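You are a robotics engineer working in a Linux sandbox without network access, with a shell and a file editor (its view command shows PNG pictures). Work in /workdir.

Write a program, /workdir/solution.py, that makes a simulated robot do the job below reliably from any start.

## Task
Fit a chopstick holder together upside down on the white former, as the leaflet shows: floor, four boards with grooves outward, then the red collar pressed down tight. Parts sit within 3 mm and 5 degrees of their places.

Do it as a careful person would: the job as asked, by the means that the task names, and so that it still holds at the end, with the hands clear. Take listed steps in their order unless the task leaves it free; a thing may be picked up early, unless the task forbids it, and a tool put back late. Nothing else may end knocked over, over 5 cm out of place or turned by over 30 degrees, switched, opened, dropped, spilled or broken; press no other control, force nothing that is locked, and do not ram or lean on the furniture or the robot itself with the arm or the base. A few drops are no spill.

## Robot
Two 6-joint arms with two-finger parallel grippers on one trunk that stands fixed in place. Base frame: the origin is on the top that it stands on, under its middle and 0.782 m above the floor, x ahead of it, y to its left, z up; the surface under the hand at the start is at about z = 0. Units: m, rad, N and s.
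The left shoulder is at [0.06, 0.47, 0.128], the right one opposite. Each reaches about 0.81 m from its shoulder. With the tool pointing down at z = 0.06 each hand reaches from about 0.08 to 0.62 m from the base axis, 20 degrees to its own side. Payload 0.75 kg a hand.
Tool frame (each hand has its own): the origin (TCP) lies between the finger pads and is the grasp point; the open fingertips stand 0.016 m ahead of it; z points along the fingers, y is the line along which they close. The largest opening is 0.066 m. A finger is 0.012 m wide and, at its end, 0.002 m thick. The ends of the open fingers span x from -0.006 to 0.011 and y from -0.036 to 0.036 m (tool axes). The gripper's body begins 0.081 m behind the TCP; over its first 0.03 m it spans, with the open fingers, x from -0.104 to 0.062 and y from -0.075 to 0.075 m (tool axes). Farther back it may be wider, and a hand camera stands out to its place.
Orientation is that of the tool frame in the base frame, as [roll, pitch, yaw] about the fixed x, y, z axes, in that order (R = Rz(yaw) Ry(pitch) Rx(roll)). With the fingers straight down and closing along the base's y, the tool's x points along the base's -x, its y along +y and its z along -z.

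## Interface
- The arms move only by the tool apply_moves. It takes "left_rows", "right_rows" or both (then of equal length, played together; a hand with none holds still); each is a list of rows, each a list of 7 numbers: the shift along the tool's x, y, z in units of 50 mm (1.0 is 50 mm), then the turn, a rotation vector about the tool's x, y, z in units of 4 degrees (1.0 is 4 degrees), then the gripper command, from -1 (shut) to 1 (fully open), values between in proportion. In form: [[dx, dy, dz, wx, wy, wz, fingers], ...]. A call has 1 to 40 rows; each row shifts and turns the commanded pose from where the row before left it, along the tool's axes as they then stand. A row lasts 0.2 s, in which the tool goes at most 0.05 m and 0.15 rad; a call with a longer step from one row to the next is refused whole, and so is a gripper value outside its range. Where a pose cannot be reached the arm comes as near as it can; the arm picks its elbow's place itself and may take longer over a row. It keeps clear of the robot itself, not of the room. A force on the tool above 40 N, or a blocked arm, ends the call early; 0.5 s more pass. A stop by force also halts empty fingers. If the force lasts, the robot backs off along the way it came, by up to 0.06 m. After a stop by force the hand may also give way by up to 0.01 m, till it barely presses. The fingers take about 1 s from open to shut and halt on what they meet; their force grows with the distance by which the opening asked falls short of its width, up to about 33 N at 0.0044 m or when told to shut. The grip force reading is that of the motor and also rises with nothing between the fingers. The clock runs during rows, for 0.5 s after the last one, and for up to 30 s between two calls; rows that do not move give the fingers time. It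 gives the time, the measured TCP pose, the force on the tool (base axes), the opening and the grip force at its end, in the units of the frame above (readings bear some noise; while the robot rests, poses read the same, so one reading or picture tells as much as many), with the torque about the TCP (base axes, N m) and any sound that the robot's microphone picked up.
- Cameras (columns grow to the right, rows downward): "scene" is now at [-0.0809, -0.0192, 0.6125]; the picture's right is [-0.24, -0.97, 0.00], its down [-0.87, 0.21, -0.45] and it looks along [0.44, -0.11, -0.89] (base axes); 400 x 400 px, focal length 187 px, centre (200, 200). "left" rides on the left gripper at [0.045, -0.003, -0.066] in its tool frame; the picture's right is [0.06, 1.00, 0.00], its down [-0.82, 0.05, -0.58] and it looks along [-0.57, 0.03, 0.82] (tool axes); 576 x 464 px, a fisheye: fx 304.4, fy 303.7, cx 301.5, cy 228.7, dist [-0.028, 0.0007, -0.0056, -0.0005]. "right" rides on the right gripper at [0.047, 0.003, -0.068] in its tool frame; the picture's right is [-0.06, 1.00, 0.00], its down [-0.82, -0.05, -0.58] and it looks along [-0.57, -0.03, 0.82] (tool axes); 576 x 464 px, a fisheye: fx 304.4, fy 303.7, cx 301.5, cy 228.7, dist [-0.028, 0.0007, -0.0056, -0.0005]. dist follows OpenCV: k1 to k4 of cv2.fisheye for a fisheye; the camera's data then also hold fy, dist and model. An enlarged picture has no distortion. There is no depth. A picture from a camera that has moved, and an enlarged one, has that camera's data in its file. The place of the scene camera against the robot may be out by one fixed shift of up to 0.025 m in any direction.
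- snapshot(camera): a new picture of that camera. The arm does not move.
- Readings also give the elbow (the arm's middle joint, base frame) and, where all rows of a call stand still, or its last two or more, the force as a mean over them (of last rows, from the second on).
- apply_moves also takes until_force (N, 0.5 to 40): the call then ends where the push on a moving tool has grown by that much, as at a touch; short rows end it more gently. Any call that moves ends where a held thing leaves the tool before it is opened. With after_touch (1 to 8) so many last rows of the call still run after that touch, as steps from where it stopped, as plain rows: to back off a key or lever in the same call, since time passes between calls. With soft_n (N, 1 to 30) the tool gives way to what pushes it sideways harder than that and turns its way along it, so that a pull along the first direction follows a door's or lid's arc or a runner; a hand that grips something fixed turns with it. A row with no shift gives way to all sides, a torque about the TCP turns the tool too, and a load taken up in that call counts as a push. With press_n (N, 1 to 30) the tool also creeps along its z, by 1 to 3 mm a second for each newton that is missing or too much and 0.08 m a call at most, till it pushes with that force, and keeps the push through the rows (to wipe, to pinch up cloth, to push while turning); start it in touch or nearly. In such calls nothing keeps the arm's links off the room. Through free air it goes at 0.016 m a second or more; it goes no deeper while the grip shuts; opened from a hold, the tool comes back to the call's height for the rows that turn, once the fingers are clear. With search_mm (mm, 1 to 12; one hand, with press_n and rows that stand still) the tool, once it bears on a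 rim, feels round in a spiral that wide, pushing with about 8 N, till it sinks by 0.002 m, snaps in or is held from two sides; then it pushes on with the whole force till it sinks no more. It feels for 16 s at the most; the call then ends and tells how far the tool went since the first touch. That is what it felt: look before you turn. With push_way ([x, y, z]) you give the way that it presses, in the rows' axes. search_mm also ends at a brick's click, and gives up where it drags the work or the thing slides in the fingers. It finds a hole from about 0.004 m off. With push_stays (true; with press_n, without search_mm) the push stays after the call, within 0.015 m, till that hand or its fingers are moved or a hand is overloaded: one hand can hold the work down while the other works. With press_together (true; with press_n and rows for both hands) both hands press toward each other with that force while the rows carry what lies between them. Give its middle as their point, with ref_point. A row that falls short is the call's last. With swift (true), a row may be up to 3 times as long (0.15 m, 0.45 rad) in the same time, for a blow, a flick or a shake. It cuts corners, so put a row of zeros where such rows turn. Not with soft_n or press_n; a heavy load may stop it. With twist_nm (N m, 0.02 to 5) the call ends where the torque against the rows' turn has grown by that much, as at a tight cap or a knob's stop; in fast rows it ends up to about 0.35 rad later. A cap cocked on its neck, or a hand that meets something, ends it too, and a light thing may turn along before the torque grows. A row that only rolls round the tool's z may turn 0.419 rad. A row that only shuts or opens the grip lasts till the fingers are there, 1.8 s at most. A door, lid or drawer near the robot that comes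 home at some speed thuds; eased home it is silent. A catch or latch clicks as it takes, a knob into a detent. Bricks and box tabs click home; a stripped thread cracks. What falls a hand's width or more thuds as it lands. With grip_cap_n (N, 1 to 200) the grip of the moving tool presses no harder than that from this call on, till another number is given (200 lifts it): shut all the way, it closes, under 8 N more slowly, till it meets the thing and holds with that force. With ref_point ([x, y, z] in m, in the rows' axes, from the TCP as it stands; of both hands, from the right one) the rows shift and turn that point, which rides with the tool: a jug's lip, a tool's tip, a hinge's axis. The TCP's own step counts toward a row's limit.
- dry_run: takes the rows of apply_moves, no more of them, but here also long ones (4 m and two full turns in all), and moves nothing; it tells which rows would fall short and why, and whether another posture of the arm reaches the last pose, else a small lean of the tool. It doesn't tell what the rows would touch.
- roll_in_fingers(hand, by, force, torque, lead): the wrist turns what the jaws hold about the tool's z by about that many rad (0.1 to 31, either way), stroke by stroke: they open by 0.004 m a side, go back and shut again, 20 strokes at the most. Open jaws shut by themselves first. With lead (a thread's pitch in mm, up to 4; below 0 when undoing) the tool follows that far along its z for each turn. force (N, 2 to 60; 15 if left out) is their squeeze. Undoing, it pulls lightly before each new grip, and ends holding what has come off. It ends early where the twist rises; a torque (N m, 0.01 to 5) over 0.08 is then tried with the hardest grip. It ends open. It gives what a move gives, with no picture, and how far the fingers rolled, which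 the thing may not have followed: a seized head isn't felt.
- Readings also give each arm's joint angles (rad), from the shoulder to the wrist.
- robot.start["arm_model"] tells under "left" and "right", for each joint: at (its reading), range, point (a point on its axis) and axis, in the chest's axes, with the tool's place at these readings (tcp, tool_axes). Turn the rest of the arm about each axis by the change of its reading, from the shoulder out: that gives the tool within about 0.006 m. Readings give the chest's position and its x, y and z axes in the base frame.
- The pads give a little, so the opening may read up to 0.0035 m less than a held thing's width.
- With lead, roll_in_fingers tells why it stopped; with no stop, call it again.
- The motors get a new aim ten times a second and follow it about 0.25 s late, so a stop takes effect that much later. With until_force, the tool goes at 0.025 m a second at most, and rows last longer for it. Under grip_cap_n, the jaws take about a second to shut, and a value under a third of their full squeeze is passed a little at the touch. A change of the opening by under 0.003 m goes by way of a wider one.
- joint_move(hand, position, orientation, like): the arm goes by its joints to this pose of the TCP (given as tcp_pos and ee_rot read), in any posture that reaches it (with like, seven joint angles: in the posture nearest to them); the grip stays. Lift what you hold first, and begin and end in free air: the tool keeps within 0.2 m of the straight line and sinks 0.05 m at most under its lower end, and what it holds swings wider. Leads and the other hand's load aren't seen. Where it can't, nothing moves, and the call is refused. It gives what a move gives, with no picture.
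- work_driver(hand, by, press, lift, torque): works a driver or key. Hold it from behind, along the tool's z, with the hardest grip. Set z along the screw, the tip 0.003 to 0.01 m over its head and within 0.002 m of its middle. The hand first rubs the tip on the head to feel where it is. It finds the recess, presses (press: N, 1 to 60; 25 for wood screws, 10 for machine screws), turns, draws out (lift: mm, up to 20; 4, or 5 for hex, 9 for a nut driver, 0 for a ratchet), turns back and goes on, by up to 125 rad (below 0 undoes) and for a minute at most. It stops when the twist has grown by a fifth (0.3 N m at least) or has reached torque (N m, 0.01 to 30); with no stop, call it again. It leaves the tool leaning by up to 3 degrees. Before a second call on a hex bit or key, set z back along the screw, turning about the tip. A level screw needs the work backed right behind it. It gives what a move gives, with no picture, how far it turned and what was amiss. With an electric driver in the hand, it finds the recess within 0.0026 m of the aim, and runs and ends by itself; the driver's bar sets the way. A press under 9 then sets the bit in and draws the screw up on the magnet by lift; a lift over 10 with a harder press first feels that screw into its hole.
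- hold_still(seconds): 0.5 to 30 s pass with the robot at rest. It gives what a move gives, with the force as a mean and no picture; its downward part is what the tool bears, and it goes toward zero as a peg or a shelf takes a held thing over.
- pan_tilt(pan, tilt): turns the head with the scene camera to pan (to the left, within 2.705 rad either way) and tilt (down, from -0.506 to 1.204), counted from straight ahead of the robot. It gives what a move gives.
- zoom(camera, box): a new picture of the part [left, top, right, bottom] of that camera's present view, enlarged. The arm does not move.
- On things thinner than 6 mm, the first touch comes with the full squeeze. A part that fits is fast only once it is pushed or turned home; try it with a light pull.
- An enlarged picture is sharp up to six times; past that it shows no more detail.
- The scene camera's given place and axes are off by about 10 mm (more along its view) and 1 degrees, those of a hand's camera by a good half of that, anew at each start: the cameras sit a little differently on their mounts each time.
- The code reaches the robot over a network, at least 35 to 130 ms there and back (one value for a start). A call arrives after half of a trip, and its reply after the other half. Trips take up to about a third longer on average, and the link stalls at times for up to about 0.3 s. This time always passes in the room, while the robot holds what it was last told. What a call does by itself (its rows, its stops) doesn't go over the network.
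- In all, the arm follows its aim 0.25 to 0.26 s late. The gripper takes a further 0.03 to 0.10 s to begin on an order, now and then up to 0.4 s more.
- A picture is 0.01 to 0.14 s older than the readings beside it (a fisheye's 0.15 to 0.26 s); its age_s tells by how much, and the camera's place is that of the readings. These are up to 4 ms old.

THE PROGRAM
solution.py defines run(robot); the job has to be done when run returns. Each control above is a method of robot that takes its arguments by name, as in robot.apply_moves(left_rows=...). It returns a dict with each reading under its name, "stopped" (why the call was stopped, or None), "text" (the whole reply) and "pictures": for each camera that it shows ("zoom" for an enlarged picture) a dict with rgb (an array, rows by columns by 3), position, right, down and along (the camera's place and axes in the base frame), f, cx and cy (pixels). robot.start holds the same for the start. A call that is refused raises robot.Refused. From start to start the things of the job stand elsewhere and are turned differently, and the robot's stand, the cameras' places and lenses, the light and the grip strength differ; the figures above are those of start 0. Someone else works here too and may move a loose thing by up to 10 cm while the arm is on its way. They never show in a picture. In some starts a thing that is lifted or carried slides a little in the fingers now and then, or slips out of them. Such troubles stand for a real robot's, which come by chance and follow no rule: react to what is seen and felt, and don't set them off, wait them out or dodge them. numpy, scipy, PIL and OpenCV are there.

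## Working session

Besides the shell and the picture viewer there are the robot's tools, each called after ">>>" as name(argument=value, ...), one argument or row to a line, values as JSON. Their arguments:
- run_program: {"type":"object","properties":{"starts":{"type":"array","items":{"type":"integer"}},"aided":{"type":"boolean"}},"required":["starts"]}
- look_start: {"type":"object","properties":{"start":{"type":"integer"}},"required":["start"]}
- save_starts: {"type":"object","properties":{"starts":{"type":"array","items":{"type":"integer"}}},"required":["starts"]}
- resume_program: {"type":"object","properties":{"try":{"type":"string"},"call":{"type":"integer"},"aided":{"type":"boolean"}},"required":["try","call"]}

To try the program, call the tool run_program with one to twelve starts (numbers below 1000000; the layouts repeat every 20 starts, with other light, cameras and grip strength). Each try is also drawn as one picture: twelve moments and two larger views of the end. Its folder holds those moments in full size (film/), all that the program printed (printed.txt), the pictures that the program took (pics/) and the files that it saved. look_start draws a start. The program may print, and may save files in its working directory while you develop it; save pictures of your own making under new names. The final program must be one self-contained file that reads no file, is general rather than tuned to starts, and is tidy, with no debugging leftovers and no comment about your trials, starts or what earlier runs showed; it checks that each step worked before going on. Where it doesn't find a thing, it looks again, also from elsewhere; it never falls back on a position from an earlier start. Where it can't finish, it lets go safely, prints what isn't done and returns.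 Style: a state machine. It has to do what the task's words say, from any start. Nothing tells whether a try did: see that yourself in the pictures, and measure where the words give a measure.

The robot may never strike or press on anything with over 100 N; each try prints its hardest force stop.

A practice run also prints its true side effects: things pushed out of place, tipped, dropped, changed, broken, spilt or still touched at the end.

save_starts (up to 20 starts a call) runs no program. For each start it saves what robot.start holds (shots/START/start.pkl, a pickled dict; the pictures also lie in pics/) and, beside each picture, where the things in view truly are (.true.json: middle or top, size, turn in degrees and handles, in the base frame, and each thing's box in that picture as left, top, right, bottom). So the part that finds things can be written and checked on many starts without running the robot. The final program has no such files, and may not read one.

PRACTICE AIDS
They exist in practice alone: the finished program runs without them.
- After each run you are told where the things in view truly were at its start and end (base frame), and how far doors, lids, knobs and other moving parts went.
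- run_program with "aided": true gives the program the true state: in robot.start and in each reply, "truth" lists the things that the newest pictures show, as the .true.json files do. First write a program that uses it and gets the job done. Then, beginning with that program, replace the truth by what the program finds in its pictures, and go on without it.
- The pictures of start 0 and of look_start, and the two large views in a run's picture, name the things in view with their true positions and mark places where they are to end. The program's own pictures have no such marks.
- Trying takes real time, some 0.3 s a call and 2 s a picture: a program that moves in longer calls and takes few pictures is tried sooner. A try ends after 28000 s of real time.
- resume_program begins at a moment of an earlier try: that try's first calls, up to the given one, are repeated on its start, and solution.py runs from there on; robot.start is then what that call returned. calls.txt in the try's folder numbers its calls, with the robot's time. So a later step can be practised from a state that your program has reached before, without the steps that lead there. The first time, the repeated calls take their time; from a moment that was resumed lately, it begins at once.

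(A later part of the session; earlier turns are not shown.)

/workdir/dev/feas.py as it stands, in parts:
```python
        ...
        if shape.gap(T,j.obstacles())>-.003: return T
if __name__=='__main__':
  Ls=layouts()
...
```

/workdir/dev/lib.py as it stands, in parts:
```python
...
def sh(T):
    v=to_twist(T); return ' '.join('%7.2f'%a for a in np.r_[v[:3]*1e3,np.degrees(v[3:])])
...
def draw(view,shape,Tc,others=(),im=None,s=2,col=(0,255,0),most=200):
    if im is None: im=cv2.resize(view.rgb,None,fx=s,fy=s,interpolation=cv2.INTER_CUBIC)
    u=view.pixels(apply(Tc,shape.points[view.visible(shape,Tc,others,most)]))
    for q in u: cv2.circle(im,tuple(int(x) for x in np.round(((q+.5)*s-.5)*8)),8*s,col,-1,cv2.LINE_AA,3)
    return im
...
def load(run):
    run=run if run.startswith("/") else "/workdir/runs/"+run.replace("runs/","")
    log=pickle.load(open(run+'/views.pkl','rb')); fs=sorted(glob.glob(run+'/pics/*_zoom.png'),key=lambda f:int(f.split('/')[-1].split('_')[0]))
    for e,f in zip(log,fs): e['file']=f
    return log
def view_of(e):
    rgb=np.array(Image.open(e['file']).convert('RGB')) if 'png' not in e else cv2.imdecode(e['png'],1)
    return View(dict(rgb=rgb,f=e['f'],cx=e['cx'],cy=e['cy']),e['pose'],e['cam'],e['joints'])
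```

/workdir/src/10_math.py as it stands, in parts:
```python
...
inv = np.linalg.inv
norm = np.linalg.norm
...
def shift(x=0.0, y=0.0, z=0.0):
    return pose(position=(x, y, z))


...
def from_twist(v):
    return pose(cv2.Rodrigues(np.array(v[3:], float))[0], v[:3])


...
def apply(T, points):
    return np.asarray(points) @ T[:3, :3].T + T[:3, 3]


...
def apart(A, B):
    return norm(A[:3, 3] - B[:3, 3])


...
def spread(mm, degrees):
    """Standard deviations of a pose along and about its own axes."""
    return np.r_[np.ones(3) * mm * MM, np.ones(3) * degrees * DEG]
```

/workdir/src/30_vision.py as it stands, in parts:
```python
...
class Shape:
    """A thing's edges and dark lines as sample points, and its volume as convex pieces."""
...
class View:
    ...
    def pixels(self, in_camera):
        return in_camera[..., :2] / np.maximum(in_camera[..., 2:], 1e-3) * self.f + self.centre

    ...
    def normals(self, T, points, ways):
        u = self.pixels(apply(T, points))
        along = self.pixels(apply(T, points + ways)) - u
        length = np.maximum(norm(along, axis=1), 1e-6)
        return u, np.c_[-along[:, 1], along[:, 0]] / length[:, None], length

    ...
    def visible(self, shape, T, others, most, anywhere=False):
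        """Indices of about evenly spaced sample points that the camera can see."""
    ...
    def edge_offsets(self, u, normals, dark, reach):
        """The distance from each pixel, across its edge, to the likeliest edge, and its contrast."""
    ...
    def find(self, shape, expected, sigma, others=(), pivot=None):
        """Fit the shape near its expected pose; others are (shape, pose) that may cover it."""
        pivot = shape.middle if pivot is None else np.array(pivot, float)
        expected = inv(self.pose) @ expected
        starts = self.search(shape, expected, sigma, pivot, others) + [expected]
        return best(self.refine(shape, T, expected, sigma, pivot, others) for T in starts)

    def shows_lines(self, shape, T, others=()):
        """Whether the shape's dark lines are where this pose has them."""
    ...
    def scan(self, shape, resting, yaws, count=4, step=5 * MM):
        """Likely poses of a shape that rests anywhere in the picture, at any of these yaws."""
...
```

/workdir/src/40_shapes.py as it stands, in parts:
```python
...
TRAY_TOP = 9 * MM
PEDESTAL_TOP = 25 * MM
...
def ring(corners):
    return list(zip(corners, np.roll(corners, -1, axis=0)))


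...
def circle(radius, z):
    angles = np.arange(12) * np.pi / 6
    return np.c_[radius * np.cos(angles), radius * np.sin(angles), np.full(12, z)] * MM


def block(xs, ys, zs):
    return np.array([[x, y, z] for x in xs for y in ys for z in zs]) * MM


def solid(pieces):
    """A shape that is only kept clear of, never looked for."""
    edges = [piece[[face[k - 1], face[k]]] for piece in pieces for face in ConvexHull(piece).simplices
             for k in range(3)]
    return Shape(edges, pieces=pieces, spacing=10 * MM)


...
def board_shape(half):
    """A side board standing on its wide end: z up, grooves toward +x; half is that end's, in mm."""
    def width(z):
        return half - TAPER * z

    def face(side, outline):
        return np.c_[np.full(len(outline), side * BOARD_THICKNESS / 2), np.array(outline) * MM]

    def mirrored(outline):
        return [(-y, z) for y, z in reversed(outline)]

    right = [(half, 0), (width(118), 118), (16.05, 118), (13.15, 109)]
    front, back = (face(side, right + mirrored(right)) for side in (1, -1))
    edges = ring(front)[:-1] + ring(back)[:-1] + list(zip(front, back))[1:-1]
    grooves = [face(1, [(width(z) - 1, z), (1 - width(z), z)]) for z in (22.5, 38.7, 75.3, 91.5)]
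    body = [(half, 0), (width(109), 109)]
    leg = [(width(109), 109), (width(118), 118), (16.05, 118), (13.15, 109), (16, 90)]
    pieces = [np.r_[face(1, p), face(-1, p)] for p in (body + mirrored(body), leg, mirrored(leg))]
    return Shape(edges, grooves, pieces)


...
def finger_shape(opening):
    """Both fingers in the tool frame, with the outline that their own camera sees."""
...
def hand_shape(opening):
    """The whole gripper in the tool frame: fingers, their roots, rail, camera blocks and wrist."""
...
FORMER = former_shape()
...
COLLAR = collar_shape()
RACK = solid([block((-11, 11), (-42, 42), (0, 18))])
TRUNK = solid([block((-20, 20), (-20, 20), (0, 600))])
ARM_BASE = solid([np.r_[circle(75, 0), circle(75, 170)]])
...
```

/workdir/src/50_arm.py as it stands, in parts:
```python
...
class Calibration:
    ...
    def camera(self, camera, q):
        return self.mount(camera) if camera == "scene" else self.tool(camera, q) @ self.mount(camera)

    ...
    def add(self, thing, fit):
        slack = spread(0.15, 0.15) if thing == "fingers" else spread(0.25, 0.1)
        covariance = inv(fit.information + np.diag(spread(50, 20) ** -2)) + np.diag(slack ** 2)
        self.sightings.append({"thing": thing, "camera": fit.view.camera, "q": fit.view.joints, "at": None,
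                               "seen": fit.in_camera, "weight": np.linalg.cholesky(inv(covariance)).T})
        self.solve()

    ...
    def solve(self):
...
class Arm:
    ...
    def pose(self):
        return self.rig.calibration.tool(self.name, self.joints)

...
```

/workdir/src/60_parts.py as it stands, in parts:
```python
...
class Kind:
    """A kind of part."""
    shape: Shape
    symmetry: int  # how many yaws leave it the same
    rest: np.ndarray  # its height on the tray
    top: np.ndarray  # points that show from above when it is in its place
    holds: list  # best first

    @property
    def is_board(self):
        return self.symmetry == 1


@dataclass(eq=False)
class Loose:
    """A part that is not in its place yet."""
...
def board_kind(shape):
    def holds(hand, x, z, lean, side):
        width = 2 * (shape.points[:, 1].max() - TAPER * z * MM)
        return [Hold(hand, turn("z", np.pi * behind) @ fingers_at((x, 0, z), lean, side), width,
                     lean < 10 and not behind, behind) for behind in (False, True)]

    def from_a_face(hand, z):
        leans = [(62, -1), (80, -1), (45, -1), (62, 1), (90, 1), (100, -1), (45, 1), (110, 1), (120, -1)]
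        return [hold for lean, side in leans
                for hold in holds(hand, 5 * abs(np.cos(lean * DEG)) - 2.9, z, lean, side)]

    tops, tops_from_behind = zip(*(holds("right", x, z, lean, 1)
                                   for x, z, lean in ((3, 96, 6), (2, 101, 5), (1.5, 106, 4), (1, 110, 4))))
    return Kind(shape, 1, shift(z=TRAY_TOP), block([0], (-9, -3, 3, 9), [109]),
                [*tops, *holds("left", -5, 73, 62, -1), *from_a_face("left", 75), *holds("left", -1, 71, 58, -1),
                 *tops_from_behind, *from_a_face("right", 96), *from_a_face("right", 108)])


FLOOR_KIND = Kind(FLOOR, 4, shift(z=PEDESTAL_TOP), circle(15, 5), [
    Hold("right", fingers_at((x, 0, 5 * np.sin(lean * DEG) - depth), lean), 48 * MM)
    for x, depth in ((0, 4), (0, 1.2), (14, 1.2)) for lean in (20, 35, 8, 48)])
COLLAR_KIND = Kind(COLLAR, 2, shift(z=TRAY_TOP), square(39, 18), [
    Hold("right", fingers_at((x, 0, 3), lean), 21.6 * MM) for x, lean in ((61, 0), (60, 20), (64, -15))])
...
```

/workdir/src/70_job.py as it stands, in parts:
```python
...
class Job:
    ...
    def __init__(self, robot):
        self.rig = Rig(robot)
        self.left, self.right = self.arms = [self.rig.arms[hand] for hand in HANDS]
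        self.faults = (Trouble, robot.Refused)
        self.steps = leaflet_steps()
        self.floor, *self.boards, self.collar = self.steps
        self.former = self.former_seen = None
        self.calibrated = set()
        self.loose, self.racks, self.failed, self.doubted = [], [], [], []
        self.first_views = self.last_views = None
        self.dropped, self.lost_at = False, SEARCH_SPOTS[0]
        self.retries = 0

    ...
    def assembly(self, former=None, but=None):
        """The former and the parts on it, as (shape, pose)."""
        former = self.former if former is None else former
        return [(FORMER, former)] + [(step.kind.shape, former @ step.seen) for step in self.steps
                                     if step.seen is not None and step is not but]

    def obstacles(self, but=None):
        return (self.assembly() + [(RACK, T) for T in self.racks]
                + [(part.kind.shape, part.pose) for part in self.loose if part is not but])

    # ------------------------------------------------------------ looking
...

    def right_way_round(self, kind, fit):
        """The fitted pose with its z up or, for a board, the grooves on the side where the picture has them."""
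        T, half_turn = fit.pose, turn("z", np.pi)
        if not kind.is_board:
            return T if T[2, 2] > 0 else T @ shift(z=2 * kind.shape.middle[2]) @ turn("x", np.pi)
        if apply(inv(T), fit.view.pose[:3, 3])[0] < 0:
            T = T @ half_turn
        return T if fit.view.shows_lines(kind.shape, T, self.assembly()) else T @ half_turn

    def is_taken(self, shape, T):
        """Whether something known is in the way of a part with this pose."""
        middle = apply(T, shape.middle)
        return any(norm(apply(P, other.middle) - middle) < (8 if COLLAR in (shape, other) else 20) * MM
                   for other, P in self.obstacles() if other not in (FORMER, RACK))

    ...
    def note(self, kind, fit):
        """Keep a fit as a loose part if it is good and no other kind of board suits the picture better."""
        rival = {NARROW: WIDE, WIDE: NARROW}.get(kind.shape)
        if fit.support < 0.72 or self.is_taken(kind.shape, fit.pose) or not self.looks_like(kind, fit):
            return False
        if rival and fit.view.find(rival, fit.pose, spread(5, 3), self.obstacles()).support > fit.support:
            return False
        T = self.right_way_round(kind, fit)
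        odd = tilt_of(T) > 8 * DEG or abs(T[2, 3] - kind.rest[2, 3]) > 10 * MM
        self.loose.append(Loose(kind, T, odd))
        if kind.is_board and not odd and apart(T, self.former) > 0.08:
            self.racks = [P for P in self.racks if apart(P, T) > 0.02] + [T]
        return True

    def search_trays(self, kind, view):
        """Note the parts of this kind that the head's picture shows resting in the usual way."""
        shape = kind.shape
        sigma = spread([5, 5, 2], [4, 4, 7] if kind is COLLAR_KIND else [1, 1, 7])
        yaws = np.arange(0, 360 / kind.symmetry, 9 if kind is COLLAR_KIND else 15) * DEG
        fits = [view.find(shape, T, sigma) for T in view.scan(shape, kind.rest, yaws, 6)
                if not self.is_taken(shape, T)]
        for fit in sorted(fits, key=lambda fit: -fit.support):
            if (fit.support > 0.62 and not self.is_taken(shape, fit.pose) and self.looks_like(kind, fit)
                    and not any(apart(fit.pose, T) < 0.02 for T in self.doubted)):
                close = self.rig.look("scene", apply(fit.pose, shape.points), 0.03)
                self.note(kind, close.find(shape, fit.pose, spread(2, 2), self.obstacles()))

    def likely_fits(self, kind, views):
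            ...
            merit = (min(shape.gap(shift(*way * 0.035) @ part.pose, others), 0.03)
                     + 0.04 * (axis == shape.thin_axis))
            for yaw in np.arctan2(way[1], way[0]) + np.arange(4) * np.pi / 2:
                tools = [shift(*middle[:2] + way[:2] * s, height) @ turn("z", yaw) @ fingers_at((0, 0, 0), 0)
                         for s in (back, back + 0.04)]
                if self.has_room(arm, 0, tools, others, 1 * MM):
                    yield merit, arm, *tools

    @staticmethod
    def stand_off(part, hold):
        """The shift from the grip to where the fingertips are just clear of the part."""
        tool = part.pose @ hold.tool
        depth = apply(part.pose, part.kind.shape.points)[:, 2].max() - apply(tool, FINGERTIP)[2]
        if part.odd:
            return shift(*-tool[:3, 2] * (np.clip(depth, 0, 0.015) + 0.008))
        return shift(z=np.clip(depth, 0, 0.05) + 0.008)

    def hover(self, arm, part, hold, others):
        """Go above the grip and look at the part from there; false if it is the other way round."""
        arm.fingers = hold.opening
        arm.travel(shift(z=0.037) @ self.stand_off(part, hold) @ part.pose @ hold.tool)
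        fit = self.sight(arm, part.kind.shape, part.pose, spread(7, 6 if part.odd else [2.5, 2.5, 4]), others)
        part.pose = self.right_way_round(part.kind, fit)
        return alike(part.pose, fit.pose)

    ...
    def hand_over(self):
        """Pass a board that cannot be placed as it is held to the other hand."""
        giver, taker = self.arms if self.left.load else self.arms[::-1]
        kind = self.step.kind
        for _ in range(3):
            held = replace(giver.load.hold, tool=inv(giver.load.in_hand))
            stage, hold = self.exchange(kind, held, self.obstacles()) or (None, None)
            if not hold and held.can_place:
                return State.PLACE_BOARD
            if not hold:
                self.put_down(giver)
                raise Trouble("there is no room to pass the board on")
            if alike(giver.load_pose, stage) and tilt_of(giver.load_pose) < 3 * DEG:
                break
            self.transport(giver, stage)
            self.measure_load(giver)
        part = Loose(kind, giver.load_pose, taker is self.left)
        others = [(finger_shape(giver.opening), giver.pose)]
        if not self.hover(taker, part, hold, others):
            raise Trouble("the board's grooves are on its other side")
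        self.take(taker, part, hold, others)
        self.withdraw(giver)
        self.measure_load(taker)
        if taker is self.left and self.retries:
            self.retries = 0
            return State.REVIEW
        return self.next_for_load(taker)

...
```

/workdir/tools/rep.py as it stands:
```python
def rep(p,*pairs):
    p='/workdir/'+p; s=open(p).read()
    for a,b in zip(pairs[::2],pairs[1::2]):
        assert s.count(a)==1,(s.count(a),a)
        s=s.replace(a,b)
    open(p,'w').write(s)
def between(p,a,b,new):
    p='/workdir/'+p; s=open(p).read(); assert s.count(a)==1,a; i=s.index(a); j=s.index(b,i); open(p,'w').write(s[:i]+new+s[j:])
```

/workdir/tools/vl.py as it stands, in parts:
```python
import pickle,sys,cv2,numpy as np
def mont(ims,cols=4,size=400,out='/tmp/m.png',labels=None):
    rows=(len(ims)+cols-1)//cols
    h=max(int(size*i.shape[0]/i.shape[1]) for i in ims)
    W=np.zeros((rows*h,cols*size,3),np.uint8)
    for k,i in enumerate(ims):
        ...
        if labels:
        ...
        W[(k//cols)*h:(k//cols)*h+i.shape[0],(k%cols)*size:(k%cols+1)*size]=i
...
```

```bash
cd /workdir; cat dev/lib.py dev/show.py dev/hooks.py tools/sum.sh; ls runs | tail -20; ls dev
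```

```text
import sys,glob,pickle,time,json
sys.path[:0]=['/workdir/tools']
from vl import mont
for _f in sorted(glob.glob('/workdir/src/[0-9]*.py')): exec(compile(open(_f).read(),_f,'exec'))
np.set_printoptions(suppress=True,linewidth=200,precision=2)
def sh(T):
    v=to_twist(T); return ' '.join('%7.2f'%a for a in np.r_[v[:3]*1e3,np.degrees(v[3:])])
def camT(p):
    R=np.c_[p['right'],p['down'],p['along']]; u,_,v=np.linalg.svd(R); return pose(u@v,p['position'])
def toolT(st,h): return pose(Rotation.from_euler('xyz',st[h+'_ee_rot']).as_matrix(),st[h+'_tcp_pos'])
def draw(view,shape,Tc,others=(),im=None,s=2,col=(0,255,0),most=200):
    if im is None: im=cv2.resize(view.rgb,None,fx=s,fy=s,interpolation=cv2.INTER_CUBIC)
    u=view.pixels(apply(Tc,shape.points[view.visible(shape,Tc,others,most)]))
    for q in u: cv2.circle(im,tuple(int(x) for x in np.round(((q+.5)*s-.5)*8)),8*s,col,-1,cv2.LINE_AA,3)
    return im
def fit_geometry(build,g,views,Ts,fixed=(),reaches=(8,6,5,4,3,3,2),extra=None):
    """build(**g mm) -> (edges, lines, pieces)"""
    names=[k for k in g if k not in fixed]; g=dict(g)
    for r in reaches:
        S=Shape(*build(**g)); E=np.array(list(build(**g)[0])+list(build(**g)[1]),float)
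        s=norm(S.points-E[S.owner,0],axis=1)/norm(E[S.owner,1]-E[S.owner,0],axis=1)
        dP=[]
        for k in names:
            b=build(**{**g,k:g[k]+1e-3}); d=(np.array(list(b[0])+list(b[1]),float)-E)/1e-3
            dP.append(d[S.owner,0]*(1-s[:,None])+d[S.owner,1]*s[:,None])
        dP=np.array(dP); A=[];y=[];w=[]
        for i,(v,T) in enumerate(zip(views,Ts)):
            idx=v.visible(S,T,(),500); u,n,_=v.normals(T,S.points[idx],S.ways[idx]); o,c=v.edge_offsets(u,n,S.dark[idx],r)
            J=v.jacobian(T,S.points[idx],n); a=np.zeros((len(idx),len(names)+6*len(views)))
            a[:,:len(names)]=np.einsum('kij,ij->ik',dP[:,idx],J[:,:3]); a[:,len(names)+6*i:len(names)+6*i+6]=J*[1e-3,1e-3,1e-3,.02,.02,.02]
            A.append(a);y.append(o);w.append(np.clip(c/.025-.4,0,1))
        A=np.vstack(A);y=np.concatenate(y);w=np.concatenate(w); x=np.zeros(A.shape[1])
        for _ in range(10):
            W=w/(1+((y-A@x)/(r/3))**2); x=np.linalg.solve(A.T@(A*W[:,None])+np.eye(len(x))*.3,A.T@(W*y))
        for k,d in zip(names,x): g[k]+=d
        Ts=[T@from_twist(x[len(names)+6*i:len(names)+6*i+6]*[1e-3,1e-3,1e-3,.02,.02,.02]) for i,T in enumerate(Ts)]
    print({k:round(float(v),2) for k,v in g.items()},'med',np.median(abs(y-A@x)[w>.5]).round(2))
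    return g,Ts
from PIL import Image
def load(run):
    run=run if run.startswith("/") else "/workdir/runs/"+run.replace("runs/","")
    log=pickle.load(open(run+'/views.pkl','rb')); fs=sorted(glob.glob(run+'/pics/*_zoom.png'),key=lambda f:int(f.split('/')[-1].split('_')[0]))
    for e,f in zip(log,fs): e['file']=f
    return log
def view_of(e):
    rgb=np.array(Image.open(e['file']).convert('RGB')) if 'png' not in e else cv2.imdecode(e['png'],1)
    return View(dict(rgb=rgb,f=e['f'],cx=e['cx'],cy=e['cy']),e['pose'],e['cam'],e['joints'])
"""show.py RUN idx-expr cols size : pictures with fitted (green) and expected (red) edges"""
import sys; sys.path.insert(0,'/workdir/dev')
from lib import *
log=load(sys.argv[1]); idx=list(eval(sys.argv[2])); ims=[]; labs=[]
for i in idx:
    e=log[i]; v=view_of(e); im=cv2.resize(v.rgb,None,fx=2,fy=2,interpolation=cv2.INTER_CUBIC); lab=f"{i%len(log)} {e['cam']} {e['tag']}"
    bestf={}
    for f in e['fits']:
        if f['shape']!='fingers' and f['support']>=bestf.get(f['shape'],f)['support']: bestf[f['shape']]=f
    for f in bestf.values():
        v.pose=f['pose']; v.masked=np.unpackbits(f['mask'])[:v.masked.size].reshape(v.masked.shape)
        oth=[(globals()[n],T) for n,T in f['others'] if n!='fingers']
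        if len(sys.argv)<=5: draw(v,globals()[f['shape']],f['in_camera'],oth,im,col=(0,255,255) if f['shape']=='FORMER' else (0,255,0),most=120)
        lab+=' %.2f'%f['support']
    ims.append(im); labs.append(lab)
mont(ims,int(sys.argv[3]),int(sys.argv[4]),labels=labs)


# ---- development hooks
import pickle as _pk, time as _tm
np.set_printoptions(suppress=True, linewidth=200, precision=2)
_LOG=[]; _MOVES=[]; _TRUTH=[]
def sh(T):
    v=to_twist(T); return '['+' '.join('%.1f'%a for a in v[:3]*1e3)+' | '+' '.join('%.1f'%a for a in np.degrees(v[3:]))+']'
def _name(shape):
    return next((k for k,v in globals().items() if v is shape),'fingers')
_look=Rig.look
def _look2(self,camera,*a,**k):
    v=_look(self,camera,*a,**k); v.n=len(_LOG)
    _LOG.append(dict(truth=_TRUTH[-1],cam=camera,call=self.robot._n,f=v.f,cx=v.centre[0]+.5,cy=v.centre[1]+.5,pose=v.pose.copy(),joints=v.joints,fits=[],tag=getattr(self,'tag',''),x=self.calibration.x.copy(),mounts=self.calibration.mounts,former=self.calibration.former,
       state={k:w for k,w in self.state.items() if k not in('pictures','text')}))
    return v
Rig.look=_look2
_find=View.find
def _find2(self,shape,expected,sigma,others=(),pivot=None,**k):
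    f=_find(self,shape,expected,sigma,others,pivot,**k)
    _LOG[self.n]['fits'].append(dict(shape=_name(shape),expected=expected,sigma=sigma,others=[(_name(s),T) for s,T in others],pivot=pivot,pose=self.pose.copy(),in_camera=f.in_camera,support=f.support,information=f.information,mask=np.packbits(self.masked)))
    print('    . pic',self.n,self.camera,_name(shape),'sup %.2f'%f.support,'d',sh(inv(expected)@f.pose))
    return f
View.find=_find2
_send=Arm.send
def _send2(self,*a,**k):
    q0=self.joints; a0=self.linkage.joints(self.aim)
    try: r=_send(self,*a,**k)
    except Trouble:
        print('    ! call',self.rig.robot._n,self.name,'at',sh(self.pose),[l for l in self.rig.state['text'].split('\n') if not l.startswith(('t:','left_','right_','chest','head'))]); raise
    st=self.rig.state
    if self.rig.tag=='press_collar': print('    press z %.1f aim %.1f'%(apply(self.pose,FINGERTIP)[2]*1e3,(self.aim[2,3]-self.read_pose()[2,3])*1e3),self.reading('ft_force'),self.opening)
    _MOVES.append(dict(hand=self.name,call=self.rig.robot._n,q0=q0,a0=a0,aims=np.array([self.linkage.joints(T) for T in a[0]]),a1=self.linkage.joints(self.aim),q1=self.joints,force=self.reading('ft_force'),opening=self.opening,tag=getattr(self.rig,'tag','')))
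    extra=[l for l in st['text'].split('\n') if not any(l.startswith(w) for w in('t:','left_','right_','chest','head','left joints','right joints'))]
    if r or extra: print('    ! call',self.rig.robot._n,self.name,r,extra)
    return r
Arm.send=_send2
_settle=Arm.settle
def _settle2(self,goal,points=(FINGERTIP,),*a,**k):
    n=self.rig.robot._n; o=self.off(goal,points); r=_settle(self,goal,points,*a,**k)
    print('    ~ settle',self.name,'%.1f -> %.1f in %d'%(o*1e3,self.off(goal,points)*1e3,self.rig.robot._n-n),'call',self.rig.robot._n); return r
Arm.settle=_settle2
_grip=Arm.grip
def _grip2(self,*a,**k):
    T=self.pose; r=_grip(self,*a,**k)
    print('    # grip',self.name,'%.1f'%(self.opening*1e3),'F',self.reading('grasp_force'),'moved',sh(inv(T)@self.pose),'call',self.rig.robot._n); return r
Arm.grip=_grip2
def _wrap_state(name):
    f=getattr(Job,name)
    def g(self):
        self.rig.tag=name; print('>>',name,self.step.name if self.step else '','call',self.rig.robot._n,'pic',len(_LOG),'t',self.rig.state['t'])
        try: return f(self)
        finally:
            if name=='review': print('   REVIEW',' '.join('[%.1f %.1f %.1f|%.1f %.1f %.1f]'%(*(s.miss[:3]*1e3),*np.degrees(s.miss[3:])) for s in self.steps if s.seen is not None))
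            if name=='gauge_collar': print('   GAUGE centre %.2f'%(apply(self.collar.seen,COLLAR.middle)[2]*1e3),np.degrees(self.collar.miss[3:]),[t.get('centre') for t in _TRUTH[-1] if 'collar' in t['name']])
            if name=='survey': print('   LOOSE',[(_name(p.kind.shape),sh(p.pose),bool(p.odd)) for p in self.loose])
    setattr(Job,name,g)
for _s in State:
    _wrap_state(_s.name.lower())
_ml=Job.measure_load
def _ml2(self,arm,*a):
    A=arm.load.in_hand; _ml(self,arm,*a); B=arm.load.in_hand
    d=apply(inv(B),FINGERTIP)-apply(inv(A),FINGERTIP); r=to_twist(inv(A)@B)[3:]
    if norm(d)>2.5e-3 or norm(r)>2.5*DEG: print('   SLID',_name(arm.load.shape),'pic',len(_LOG)-1,d*1e3,np.degrees(r),'tips now',apply(inv(B),FINGERTIP)*1e3)
Job.measure_load=_ml2
_loc=Job.locate
def _loc2(self,arm):
    F=_loc(self,arm); print('    = held vs seat',sh(inv(F@self.step.seat)@arm.load_pose),arm.reading('ft_force')); return F
Job.locate=_loc2
_run=run
def run(robot):
    t=_tm.process_time()
    z=robot.zoom
    def zoom(**k):
        r=z(**k); _TRUTH.append(r.get('truth') or []); return r
    robot.zoom=zoom
    import sys; sys.stdout=open('out.txt','w',buffering=1)
    try: _run(robot)
    finally:
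        _pk.dump(_LOG,open('views.pkl','wb')); _pk.dump(_MOVES,open('moves.pkl','wb')); print('cpu %.0f s, %d pictures'%(_tm.process_time()-t,len(_LOG)))
#!/bin/bash
# sum.sh RUNPREFIX : short account of each try
for d in /workdir/runs/$1*; do echo "== $(basename $d): $(grep '^>>' $d/out.txt | awk '{printf "%s ", $2}' | sed 's/place_//g; s/review/r/g; s/lean_board/L/g; s/hand_over/H/g; s/calibrate/C/g; s/survey/S/g; s/pick/P/g;s/press_collar/press/g;s/gauge_collar/G/g;s/recover/REC/g')"
grep -E 'Trouble|SLID|^    !|INJECT|Not in place|fitted together' $d/out.txt | cut -c1-${2:-170}; grep GAUGE $d/out.txt | cut -c16-22 | tr -d "\n"; tail -1 $d/out.txt; done
019_start114
019_start115
020_start200
020_start201
020_start212
020_start214
021_start200
021_start201
021_start214
021_start217
022_start111
023_start111
024_start200
024_start201
024_start214
024_start217
025_start201
025_start202
025_start208
025_start209
base0.py
close.py
exp_cal.py
exp_leaf.py
exp_sync.py
exp_under.py
feas.py
fit_fing.py
fit_former.py
fit_kin.py
fit_parts.py
geo.py
hooks.py
inject.py
job_draft.py
kin.py
lib.py
odd.py
odd2.py
plan.py
reach.py
show.py
```

```bash
cd /workdir; cp -r src /tmp/src_before_026; python3 - <<'E'
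import sys; sys.path.insert(0,'tools')
from rep import *
rep('src/40_shapes.py','''    right = [(half, 0), (width(118), 118), (16.05, 118), (13.15, 109)]
    front, back = (face(side, right + mirrored(right)) for side in (1, -1))
    edges = ring(front)[:-1] + ring(back)[:-1] + list(zip(front, back))[1:-1]
''','''    right = [(17.5, 4.2), (half - 3, -1.8), (half, -1.8), (width(118), 118), (16.05, 118), (13.15, 109)]
    front, back = (face(side, right + mirrored(right)) for side in (1, -1))
    edges = ring(front) + ring(back) + list(zip(front, back))[2:-2]
''')
E
cat > /tmp/bot.py <<'E'
import sys; sys.path.insert(0,'/workdir/dev')
from lib import *
ims=[];labs=[]
for run in ('019_start104','019_start110'):
    log=load(run); seen=set()
    for i,e in enumerate(log):
        if e['tag'] not in ('hand_over',): continue
        fs=[f for f in e['fits'] if f['shape'] in('NARROW','WIDE')]
        if not fs: continue
        f=max(fs,key=lambda f:f['support'])
        v=view_of(e); v.pose=f['pose']; v.masked=np.unpackbits(f['mask'])[:v.masked.size].reshape(v.masked.shape)
        S=globals()[f['shape']]
        oth=[(globals()[n],T) for n,T in f['others'] if n!='fingers']
        g=v.find(S,f['expected'],f['sigma'],oth,f['pivot'])
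        print(run,i,e['cam'],f['shape'],'%.2f -> %.2f'%(f['support'],g.support),sh(inv(f['in_camera'])@g.in_camera))
        if run=='019_start104' and (e['cam'],f['shape']) not in seen:
            seen.add((e['cam'],f['shape']))
            u=v.pixels(apply(g.in_camera,np.array([[0,0,8e-3]])))[0]
            im=draw(v,S,g.in_camera,oth,s=4,most=300); c=(u*4).astype(int); h=int(v.f*0.05/g.in_camera[2,3]*4)
            im=np.pad(im,((h,h),(h,h),(0,0)))[c[1]:c[1]+2*h,c[0]:c[0]+2*h]
            ims.append(im); labs.append(f"{i} {e['cam']} {f['shape']}")
mont(ims,2,480,labels=labs)
E
python3 /tmp/bot.py
```

```text
019_start104 48 left NARROW 0.84 -> 0.85    0.06   -0.16    0.44   -0.19    0.22    0.10
019_start104 49 right NARROW 0.87 -> 0.88   -0.03    0.10    0.01    0.05    0.02   -0.02
019_start104 50 right NARROW 0.86 -> 0.87    0.00    0.01    0.09   -0.01    0.03    0.00
019_start104 51 right NARROW 0.68 -> 0.62    0.00    0.00    0.04   -0.00    0.02    0.01
019_start104 52 right NARROW 0.83 -> 0.86    0.03   -0.01    0.12   -0.01    0.04   -0.01
019_start104 63 left WIDE 0.90 -> 0.90    0.03   -0.02    0.01   -0.01   -0.01    0.01
019_start104 64 right WIDE 0.91 -> 0.93    0.09   -0.04    0.50   -0.09    0.08    0.03
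019_start104 65 right WIDE 0.89 -> 0.89   -0.00    0.02    0.06    0.01    0.02    0.00
019_start104 66 right WIDE 0.69 -> 0.62    0.01    0.03    0.04    0.02    0.01   -0.02
019_start104 67 right WIDE 0.89 -> 0.89    0.01   -0.00    0.09   -0.01    0.03    0.02
019_start104 79 left WIDE 0.91 -> 0.91    0.03   -0.01    0.03   -0.01    0.00    0.00
019_start104 80 right WIDE 0.91 -> 0.92    0.07   -0.05    0.44   -0.09    0.07    0.03
019_start104 81 right WIDE 0.91 -> 0.91   -0.00    0.06    0.03    0.03    0.01   -0.01
019_start104 82 right WIDE 0.90 -> 0.91    0.02    0.01    0.05    0.01    0.01   -0.01
019_start104 83 right WIDE 0.90 -> 0.90    0.02   -0.01    0.10   -0.02    0.03    0.01
019_start110 50 left NARROW 0.91 -> 0.69    0.25   -0.08    1.19    0.29    0.30   -0.10
019_start110 51 right NARROW 0.89 -> 0.90   -0.02   -0.00    0.11    0.00    0.04   -0.00
019_start110 52 right NARROW 0.87 -> 0.88   -0.02   -0.01    0.06   -0.01    0.03   -0.00
019_start110 53 right NARROW 0.87 -> 0.88   -0.02    0.03    0.05    0.01    0.03   -0.01
019_start110 54 right NARROW 0.86 -> 0.87   -0.01    0.01    0.14    0.01    0.05   -0.02
019_start110 66 left WIDE 0.95 -> 0.95   -0.01    0.00    0.02    0.00    0.01   -0.00
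019_start110 67 right WIDE 0.93 -> 0.94   -0.03    0.04    0.10    0.03    0.04   -0.01
019_start110 68 right WIDE 0.93 -> 0.92   -0.02    0.00    0.10    0.00    0.04   -0.01
019_start110 69 right WIDE 0.92 -> 0.92   -0.02    0.02    0.08    0.01    0.04   -0.01
019_start110 70 right WIDE 0.91 -> 0.91   -0.02    0.06    0.13    0.04    0.05   -0.02
019_start110 82 left WIDE 0.95 -> 0.95    0.00    0.04    0.01    0.02    0.00   -0.00
019_start110 83 right WIDE 0.93 -> 0.93   -0.01   -0.00    0.17    0.01    0.05   -0.01
019_start110 84 right WIDE 0.91 -> 0.91   -0.02    0.03    0.06    0.02    0.03   -0.02
019_start110 85 right WIDE 0.92 -> 0.92   -0.03    0.02    0.03    0.01    0.03   -0.00
019_start110 86 right WIDE 0.90 -> 0.90   -0.03    0.12    0.06    0.08    0.04   -0.03
```

View /tmp/m.png

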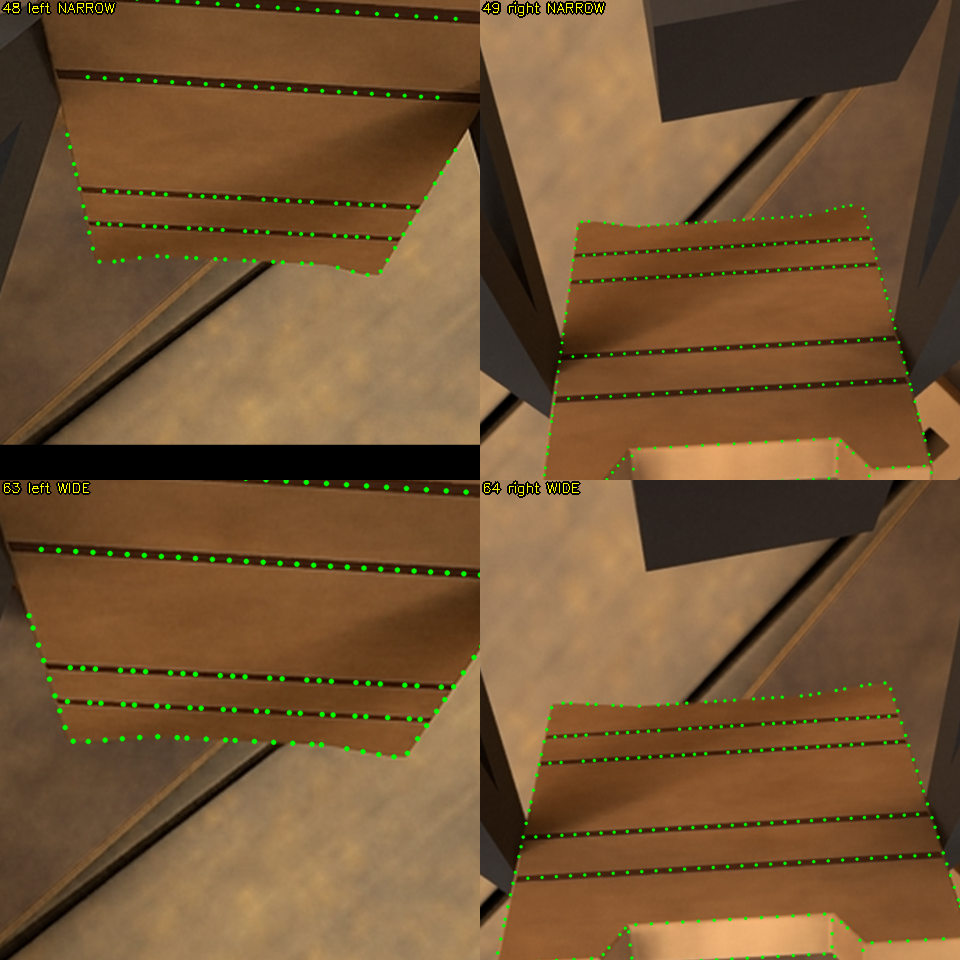

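```bash
cd /workdir; cat > /tmp/bot2.py <<'E'
import sys; sys.path.insert(0,'/workdir/dev')
from lib import *
def qual(v,S,T,oth):
    im=cv2.resize(v.rgb,None,fx=2,fy=2,interpolation=cv2.INTER_CUBIC)
    idx=v.visible(S,T,oth,200); u,n,_=v.normals(T,S.points[idx],S.ways[idx]); o,c=v.edge_offsets(u,n,S.dark[idx],3)
    q=np.clip(c/.025-.4,0,1)*np.exp(-.5*o**2)
    for p,w in zip(u,q): cv2.circle(im,tuple(int(x) for x in np.round(((p+.5)*2-.5)*8)),24,(0,255,0) if w>.5 else (255,0,0),-1,cv2.LINE_AA,3)
    return im
if __name__=='__main__':
  ims=[];labs=[]
  for run,i in eval(sys.argv[1]):
    e=load(run)[i]
    f=max([f for f in e['fits'] if f['shape'] in('NARROW','WIDE')],key=lambda f:f['support'])
    v=view_of(e); v.pose=f['pose']; v.masked=np.unpackbits(f['mask'])[:v.masked.size].reshape(v.masked.shape)
    S=globals()[f['shape']]; oth=[(globals()[n],T) for n,T in f['others'] if n!='fingers']
    g=v.find(S,f['expected'],f['sigma'],oth,f['pivot'])
    ims.append(qual(v,S,g.in_camera,oth)); labs.append(f"{run} {i} {g.support:.2f}")
  mont(ims,len(ims),520,labels=labs)
E
python3 /tmp/bot2.py "[('019_start104',51),('019_start110',50)]"
```

```text
(no output)
```

View /tmp/m.png

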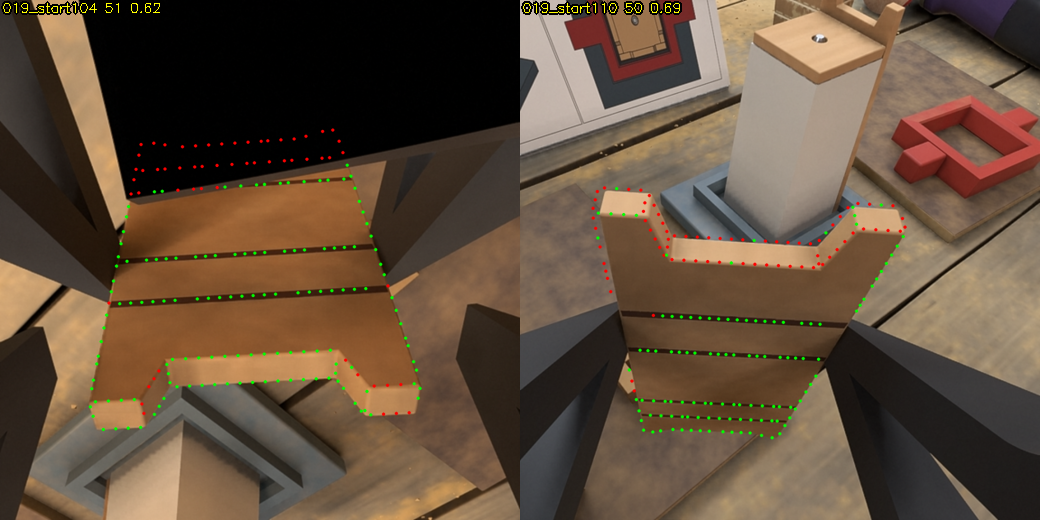

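```bash
cd /workdir; cat > dev/refit.py <<'E'
"""refit saved hand-camera fits with the present source; report support changes"""
import sys; sys.path.insert(0,'/workdir/dev')
from lib import *
res=[]
t0=time.process_time()
for run in sys.argv[1].split(','):
    log=load(run)
    for i,e in enumerate(log):
        if e['cam']=='scene' or e['tag'] in('calibrate','review'): continue
        for name in {f['shape'] for f in e['fits']}:
            fs=[f for f in e['fits'] if f['shape']==name]
            f=fs[0]
            if max(g['support'] for g in fs)>f['support']+.1: continue
            v=view_of(e); v.pose=f['pose']; v.masked=np.unpackbits(f['mask'])[:v.masked.size].reshape(v.masked.shape)
            S=globals()[name]
            oth=[(globals()[n] if n!='fingers' else hand_shape(.055),T) for n,T in f['others']]
            g=v.find(S,f['expected'],f['sigma'],oth,f['pivot'])
            res.append((run,i,e['tag'],name,f['support'],g.support))
            if abs(g.support-f['support'])>.05 or g.support<.72: print(run,i,e['tag'],e['cam'],name,'%.2f -> %.2f'%(f['support'],g.support),sh(inv(f['in_camera'])@g.in_camera))
a=np.array([r[4:] for r in res]); print(len(a),a.mean(0).round(3).tolist(),'cpu %.2f'%((time.process_time()-t0)/len(a)))
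E
export OMP_NUM_THREADS=1; (python3 dev/refit.py 019_start104,019_start110 > /tmp/r1.txt &  python3 dev/refit.py 019_start106,019_start115 > /tmp/r2.txt; wait); cat /tmp/r1.txt /tmp/r2.txt
```

```text
019_start104 51 hand_over right NARROW 0.68 -> 0.81    1.18   -0.51    0.27   -0.31   -0.52   -0.05
019_start104 66 hand_over right WIDE 0.69 -> 0.00    0.36   -0.43   -0.85   -0.01   -0.38   -0.03
019_start104 82 hand_over right WIDE 0.90 -> 0.00    0.01   -0.01   -0.53    0.02   -0.08    0.02
019_start104 87 place_board right WIDE 0.88 -> 0.82   -0.00    0.01    0.07    0.01    0.03   -0.00
019_start104 89 place_board right WIDE 0.88 -> 0.82   -0.01    0.12    0.05    0.07    0.02   -0.02
019_start104 106 gauge_collar right FORMER 0.66 -> 0.66   -0.00    0.00    0.00   -0.00    0.00    0.00
019_start104 107 gauge_collar right FORMER 0.71 -> 0.71   -0.00    0.00    0.00   -0.00   -0.00   -0.00
019_start104 109 gauge_collar right FORMER 0.68 -> 0.68   -0.00    0.00    0.00    0.00   -0.00    0.00
019_start110 50 hand_over left NARROW 0.91 -> 0.69    0.25   -0.08    1.19    0.29    0.30   -0.10
019_start110 75 place_board right WIDE 0.89 -> 0.84   -0.01   -0.04    0.09   -0.02    0.04    0.01
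019_start110 106 gauge_collar right FORMER 0.62 -> 0.62   -0.00    0.00    0.00    0.00    0.00    0.00
019_start110 108 gauge_collar right FORMER 0.71 -> 0.71    0.00    0.00   -0.00    0.00   -0.00   -0.00
019_start110 109 gauge_collar right FORMER 0.63 -> 0.63   -0.00    0.00   -0.00   -0.00   -0.00   -0.00
199 [0.862, 0.852] cpu 0.11
019_start106 110 gauge_collar right FORMER 0.71 -> 0.71   -0.00   -0.00    0.00   -0.00    0.00    0.00
019_start106 111 gauge_collar right FORMER 0.71 -> 0.71    0.00    0.00   -0.00    0.00    0.00    0.00
019_start106 113 gauge_collar right FORMER 0.71 -> 0.71    0.00   -0.00    0.00    0.00    0.00   -0.00
019_start106 114 gauge_collar right FORMER 0.70 -> 0.70    0.00   -0.00    0.00   -0.00   -0.00    0.00
019_start115 53 place_board right NARROW 0.86 -> 0.79    0.01   -0.05    0.11   -0.04    0.03    0.01
019_start115 98 gauge_collar right FORMER 0.65 -> 0.65   -0.00   -0.00    0.00    0.00   -0.00    0.00
019_start115 101 gauge_collar right FORMER 0.65 -> 0.65    0.00    0.00   -0.00    0.00   -0.00    0.00
200 [0.862, 0.861] cpu 0.11
```

```bash
cd /workdir; python3 - <<'E'
import sys; sys.path.insert(0,'tools')
from rep import *
rep('src/40_shapes.py','''RACK = solid([block((-11, 11), (-42, 42), (0, 18))])
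''','''RACK = solid([block((-11, 11), (-42, 42), (-2, 18))])
PEDESTAL = solid([block((-12, 12), (-12, 12), (-16, -1))])
CAMERA = solid([block((-23, 23), (-23, 23), (-25, 0))])
''')
rep('src/60_parts.py','''    rest: np.ndarray  # its height on the tray
''','''    rest: np.ndarray  # its height on the tray
    stands: list  # the shapes that hold it there
''',
'Kind(shape, 1, shift(z=TRAY_TOP), block','Kind(shape, 1, shift(z=TRAY_TOP), [RACK], block',
'shift(z=PEDESTAL_TOP), circle','shift(z=PEDESTAL_TOP), [PEDESTAL], circle',
'Kind(COLLAR, 2, shift(z=TRAY_TOP), square','Kind(COLLAR, 2, shift(z=TRAY_TOP), [], square')
rep('src/70_job.py',
'self.loose, self.racks, self.failed','self.loose, self.stands, self.failed',
'''        return (self.assembly() + [(RACK, T) for T in self.racks]
                + [(part.kind.shape, part.pose) for part in self.loose if part is not but])
''','''        return self.assembly() + self.stands + [(part.kind.shape, part.pose) for part in self.loose if part is not but]
''',
'''        if apply(inv(T), fit.view.pose[:3, 3])[0] < 0:
            T = T @ half_turn
        return T if fit.view.shows_lines(kind.shape, T, self.assembly()) else T @ half_turn
''','''        toward, away = T, T @ half_turn
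        if apply(inv(T), fit.view.pose[:3, 3])[0] < 0:
            toward, away = fit.view.find(kind.shape, away, spread(3, 2), others).pose, T
        return toward if fit.view.shows_lines(kind.shape, toward, others) else away
''',
'''    def right_way_round(self, kind, fit):''','''    @staticmethod
    def right_way_round(kind, fit, others):''',
'if other not in (FORMER, RACK))','if other not in (FORMER, RACK, PEDESTAL))',
'''        T = self.right_way_round(kind, fit)
''','''        T = self.right_way_round(kind, fit, self.obstacles())
''',
'''        if kind.is_board and not odd and apart(T, self.former) > 0.08:
            self.racks = [P for P in self.racks if apart(P, T) > 0.02] + [T]
''','''        if not odd and apart(T, self.former) > 0.08:
            self.stands = [(stand, P) for stand, P in self.stands if apart(P, T) > 0.02] + kind.stands_at(T)
''',
'''        fits = [view.find(shape, T, sigma) for T in view.scan(shape, kind.rest, yaws, 6)
''','''        fits = [view.find(shape, T, sigma, kind.stands_at(T)) for T in view.scan(shape, kind.rest, yaws, 6)
''',
'''                self.note(kind, close.find(shape, fit.pose, spread(2, 2), self.obstacles()))
''','''                self.note(kind, close.find(shape, fit.pose, spread(2, 2), self.obstacles() + kind.stands_at(fit.pose)))
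''',
'part.pose = self.right_way_round(part.kind, fit)','part.pose = self.right_way_round(part.kind, fit, others)',
'''        others = [(finger_shape(giver.opening), giver.pose)]
''','''        others = [(finger_shape(giver.opening), giver.pose),
                  (CAMERA, self.rig.calibration.camera(giver.name, giver.joints))]
''')
rep('src/60_parts.py','''        return self.symmetry == 1
''','''        return self.symmetry == 1

    def stands_at(self, T):
        return [(stand, T) for stand in self.stands]
''')
E
cat > /tmp/cam.py <<'E'
import sys; sys.path[:0]=['/workdir/dev','/tmp']
from lib import *
from bot2 import qual
ims=[]
log=load('019_start104')
for i in (49,51,66):
    e=log[i]; f=e['fits'][0]; v=view_of(e); v.pose=f['pose']; v.masked=np.unpackbits(f['mask'])[:v.masked.size].reshape(v.masked.shape)
    T=[T for n,T in f['others'] if n=='fingers'][0]
    C=T@e['mounts']['left']@from_twist(e['x'][12:18])
    oth=[(finger_shape(.055),T),(CAMERA,C)]; S=globals()[f['shape']]
    g=v.find(S,f['expected'],f['sigma'],oth); print(g.support)
    im=qual(v,S,g.in_camera,oth); v.masked[:]=0
    ims.append(draw(v,solid([CAMERA.pieces[0]]),inv(v.pose)@C,im=im,col=(0,255,255)))
mont(ims,3,400)
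E
python3 /tmp/cam.py
```

```text
0.8052831823213794
0.0Traceback (most recent call last):
  File "/tmp/cam.py", line 12, in <module>
    im=qual(v,S,g.in_camera,oth); v.masked[:]=0
  File "/tmp/bot2.py", line 5, in qual
    idx=v.visible(S,T,oth,200); u,n,_=v.normals(T,S.points[idx],S.ways[idx]); o,c=v.edge_offsets(u,n,S.dark[idx],3)
                                                                                  ~~~~~~~~~~~~~~^^^^^^^^^^^^^^^^^^^
  File "/workdir/src/30_vision.py", line 222, in edge_offsets
    profile = profile + cv2.remap(self.smooth, grid, None, cv2.INTER_LINEAR,
                        ~~~~~~~~~^^^^^^^^^^^^^^^^^^^^^^^^^^^^^^^^^^^^^^^^^^^
                                  borderMode=cv2.BORDER_REPLICATE) / 5
                                  ^^^^^^^^^^^^^^^^^^^^^^^^^^^^^^^^
cv2.error: OpenCV(4.12.0) /io/opencv/modules/imgproc/src/imgwarp.cpp:1703: error: (-215:Assertion failed) !_map1.empty() in function 'remap'
```

View /tmp/m.png

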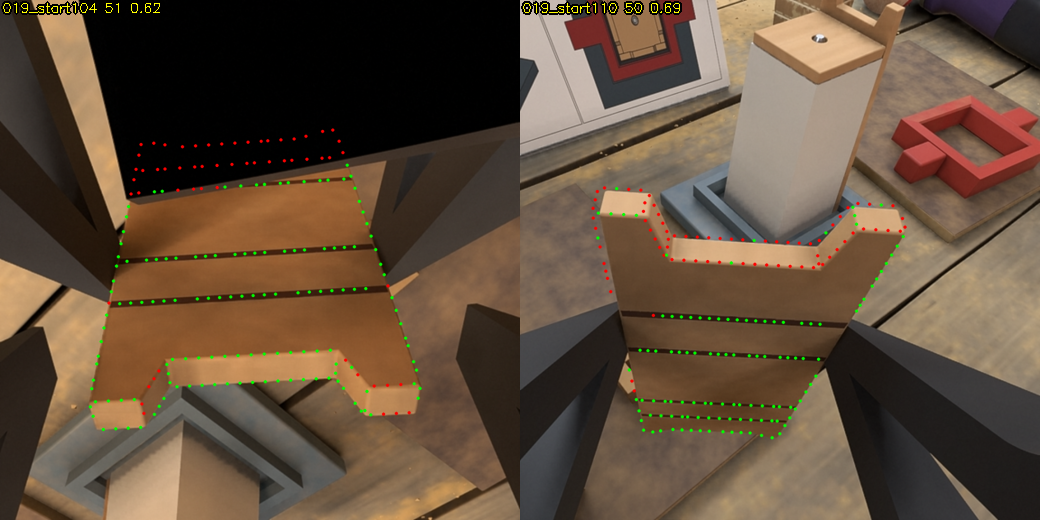

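```bash
cd /workdir; cat > /tmp/cam.py <<'E'
import sys; sys.path[:0]=['/workdir/dev','/tmp']
from lib import *
ims=[]
log=load('019_start104')
B=Shape([e for p in [block((30, 63), (-20, 20), (-112, -73))] for e in [(p[i],p[j]) for i in range(8) for j in range(i) if bin(i^j).count('1')==1]],pieces=[block((30, 63), (-20, 20), (-112, -73))],spacing=.5e-3)
for i in (49,50,51,66,82):
    e=log[i]; f=e['fits'][0]; v=view_of(e); v.pose=f['pose']
    T=[T for n,T in f['others'] if n=='fingers'][0]
    print(i,(inv(T)@v.pose)[:3,3]*1e3)
    v.rgb=(255*(v.rgb/255)**.5).astype(np.uint8)
    ims.append(draw(v,B,inv(v.pose)@T,col=(0,255,255)))
mont(ims[:4],4,330)
E
python3 /tmp/cam.py
```

```text
49 [ 115.67   -0.22 -119.82]
50 [ 87.26  -1.18 -98.7 ]
51 [ 69.75  -1.06 -89.14]
66 [ 67.45  -0.64 -88.28]
82 [ 66.74   2.46 -88.22]
```

View /tmp/m.png

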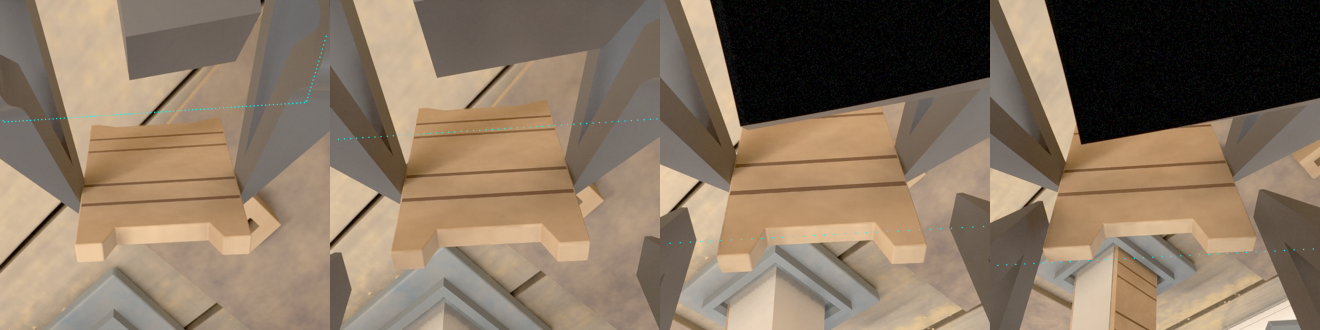

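```bash
cd /workdir; cat > /tmp/cam2.py <<'E'
import sys; sys.path[:0]=['/workdir/dev','/tmp']
from lib import *
log=load('019_start104')
def tri(obs):
    A=np.zeros((3,3)); b=np.zeros(3)
    for i,p in obs:
        e=log[i]; f=e['fits'][0]; v=view_of(e); T=inv([T for n,T in f['others'] if n=='fingers'][0])@f['pose']
        u=np.array(p)/330*v.size[0]; d=T[:3,:3]@np.r_[(u-v.centre)/v.f,1]; d/=norm(d); M=np.eye(3)-np.outer(d,d); A+=M; b+=M@T[:3,3]
    return np.linalg.solve(A,b)*1e3
print(tri([(49,(130,79)),(50,(107,77)),(51,(82,128))]),tri([(49,(239,61)),(50,(270,48))]))
E
python3 /tmp/cam2.py
```

```text
[ 56.01   2.92 -72.44] [ 49.62 -13.12 -69.06]
```

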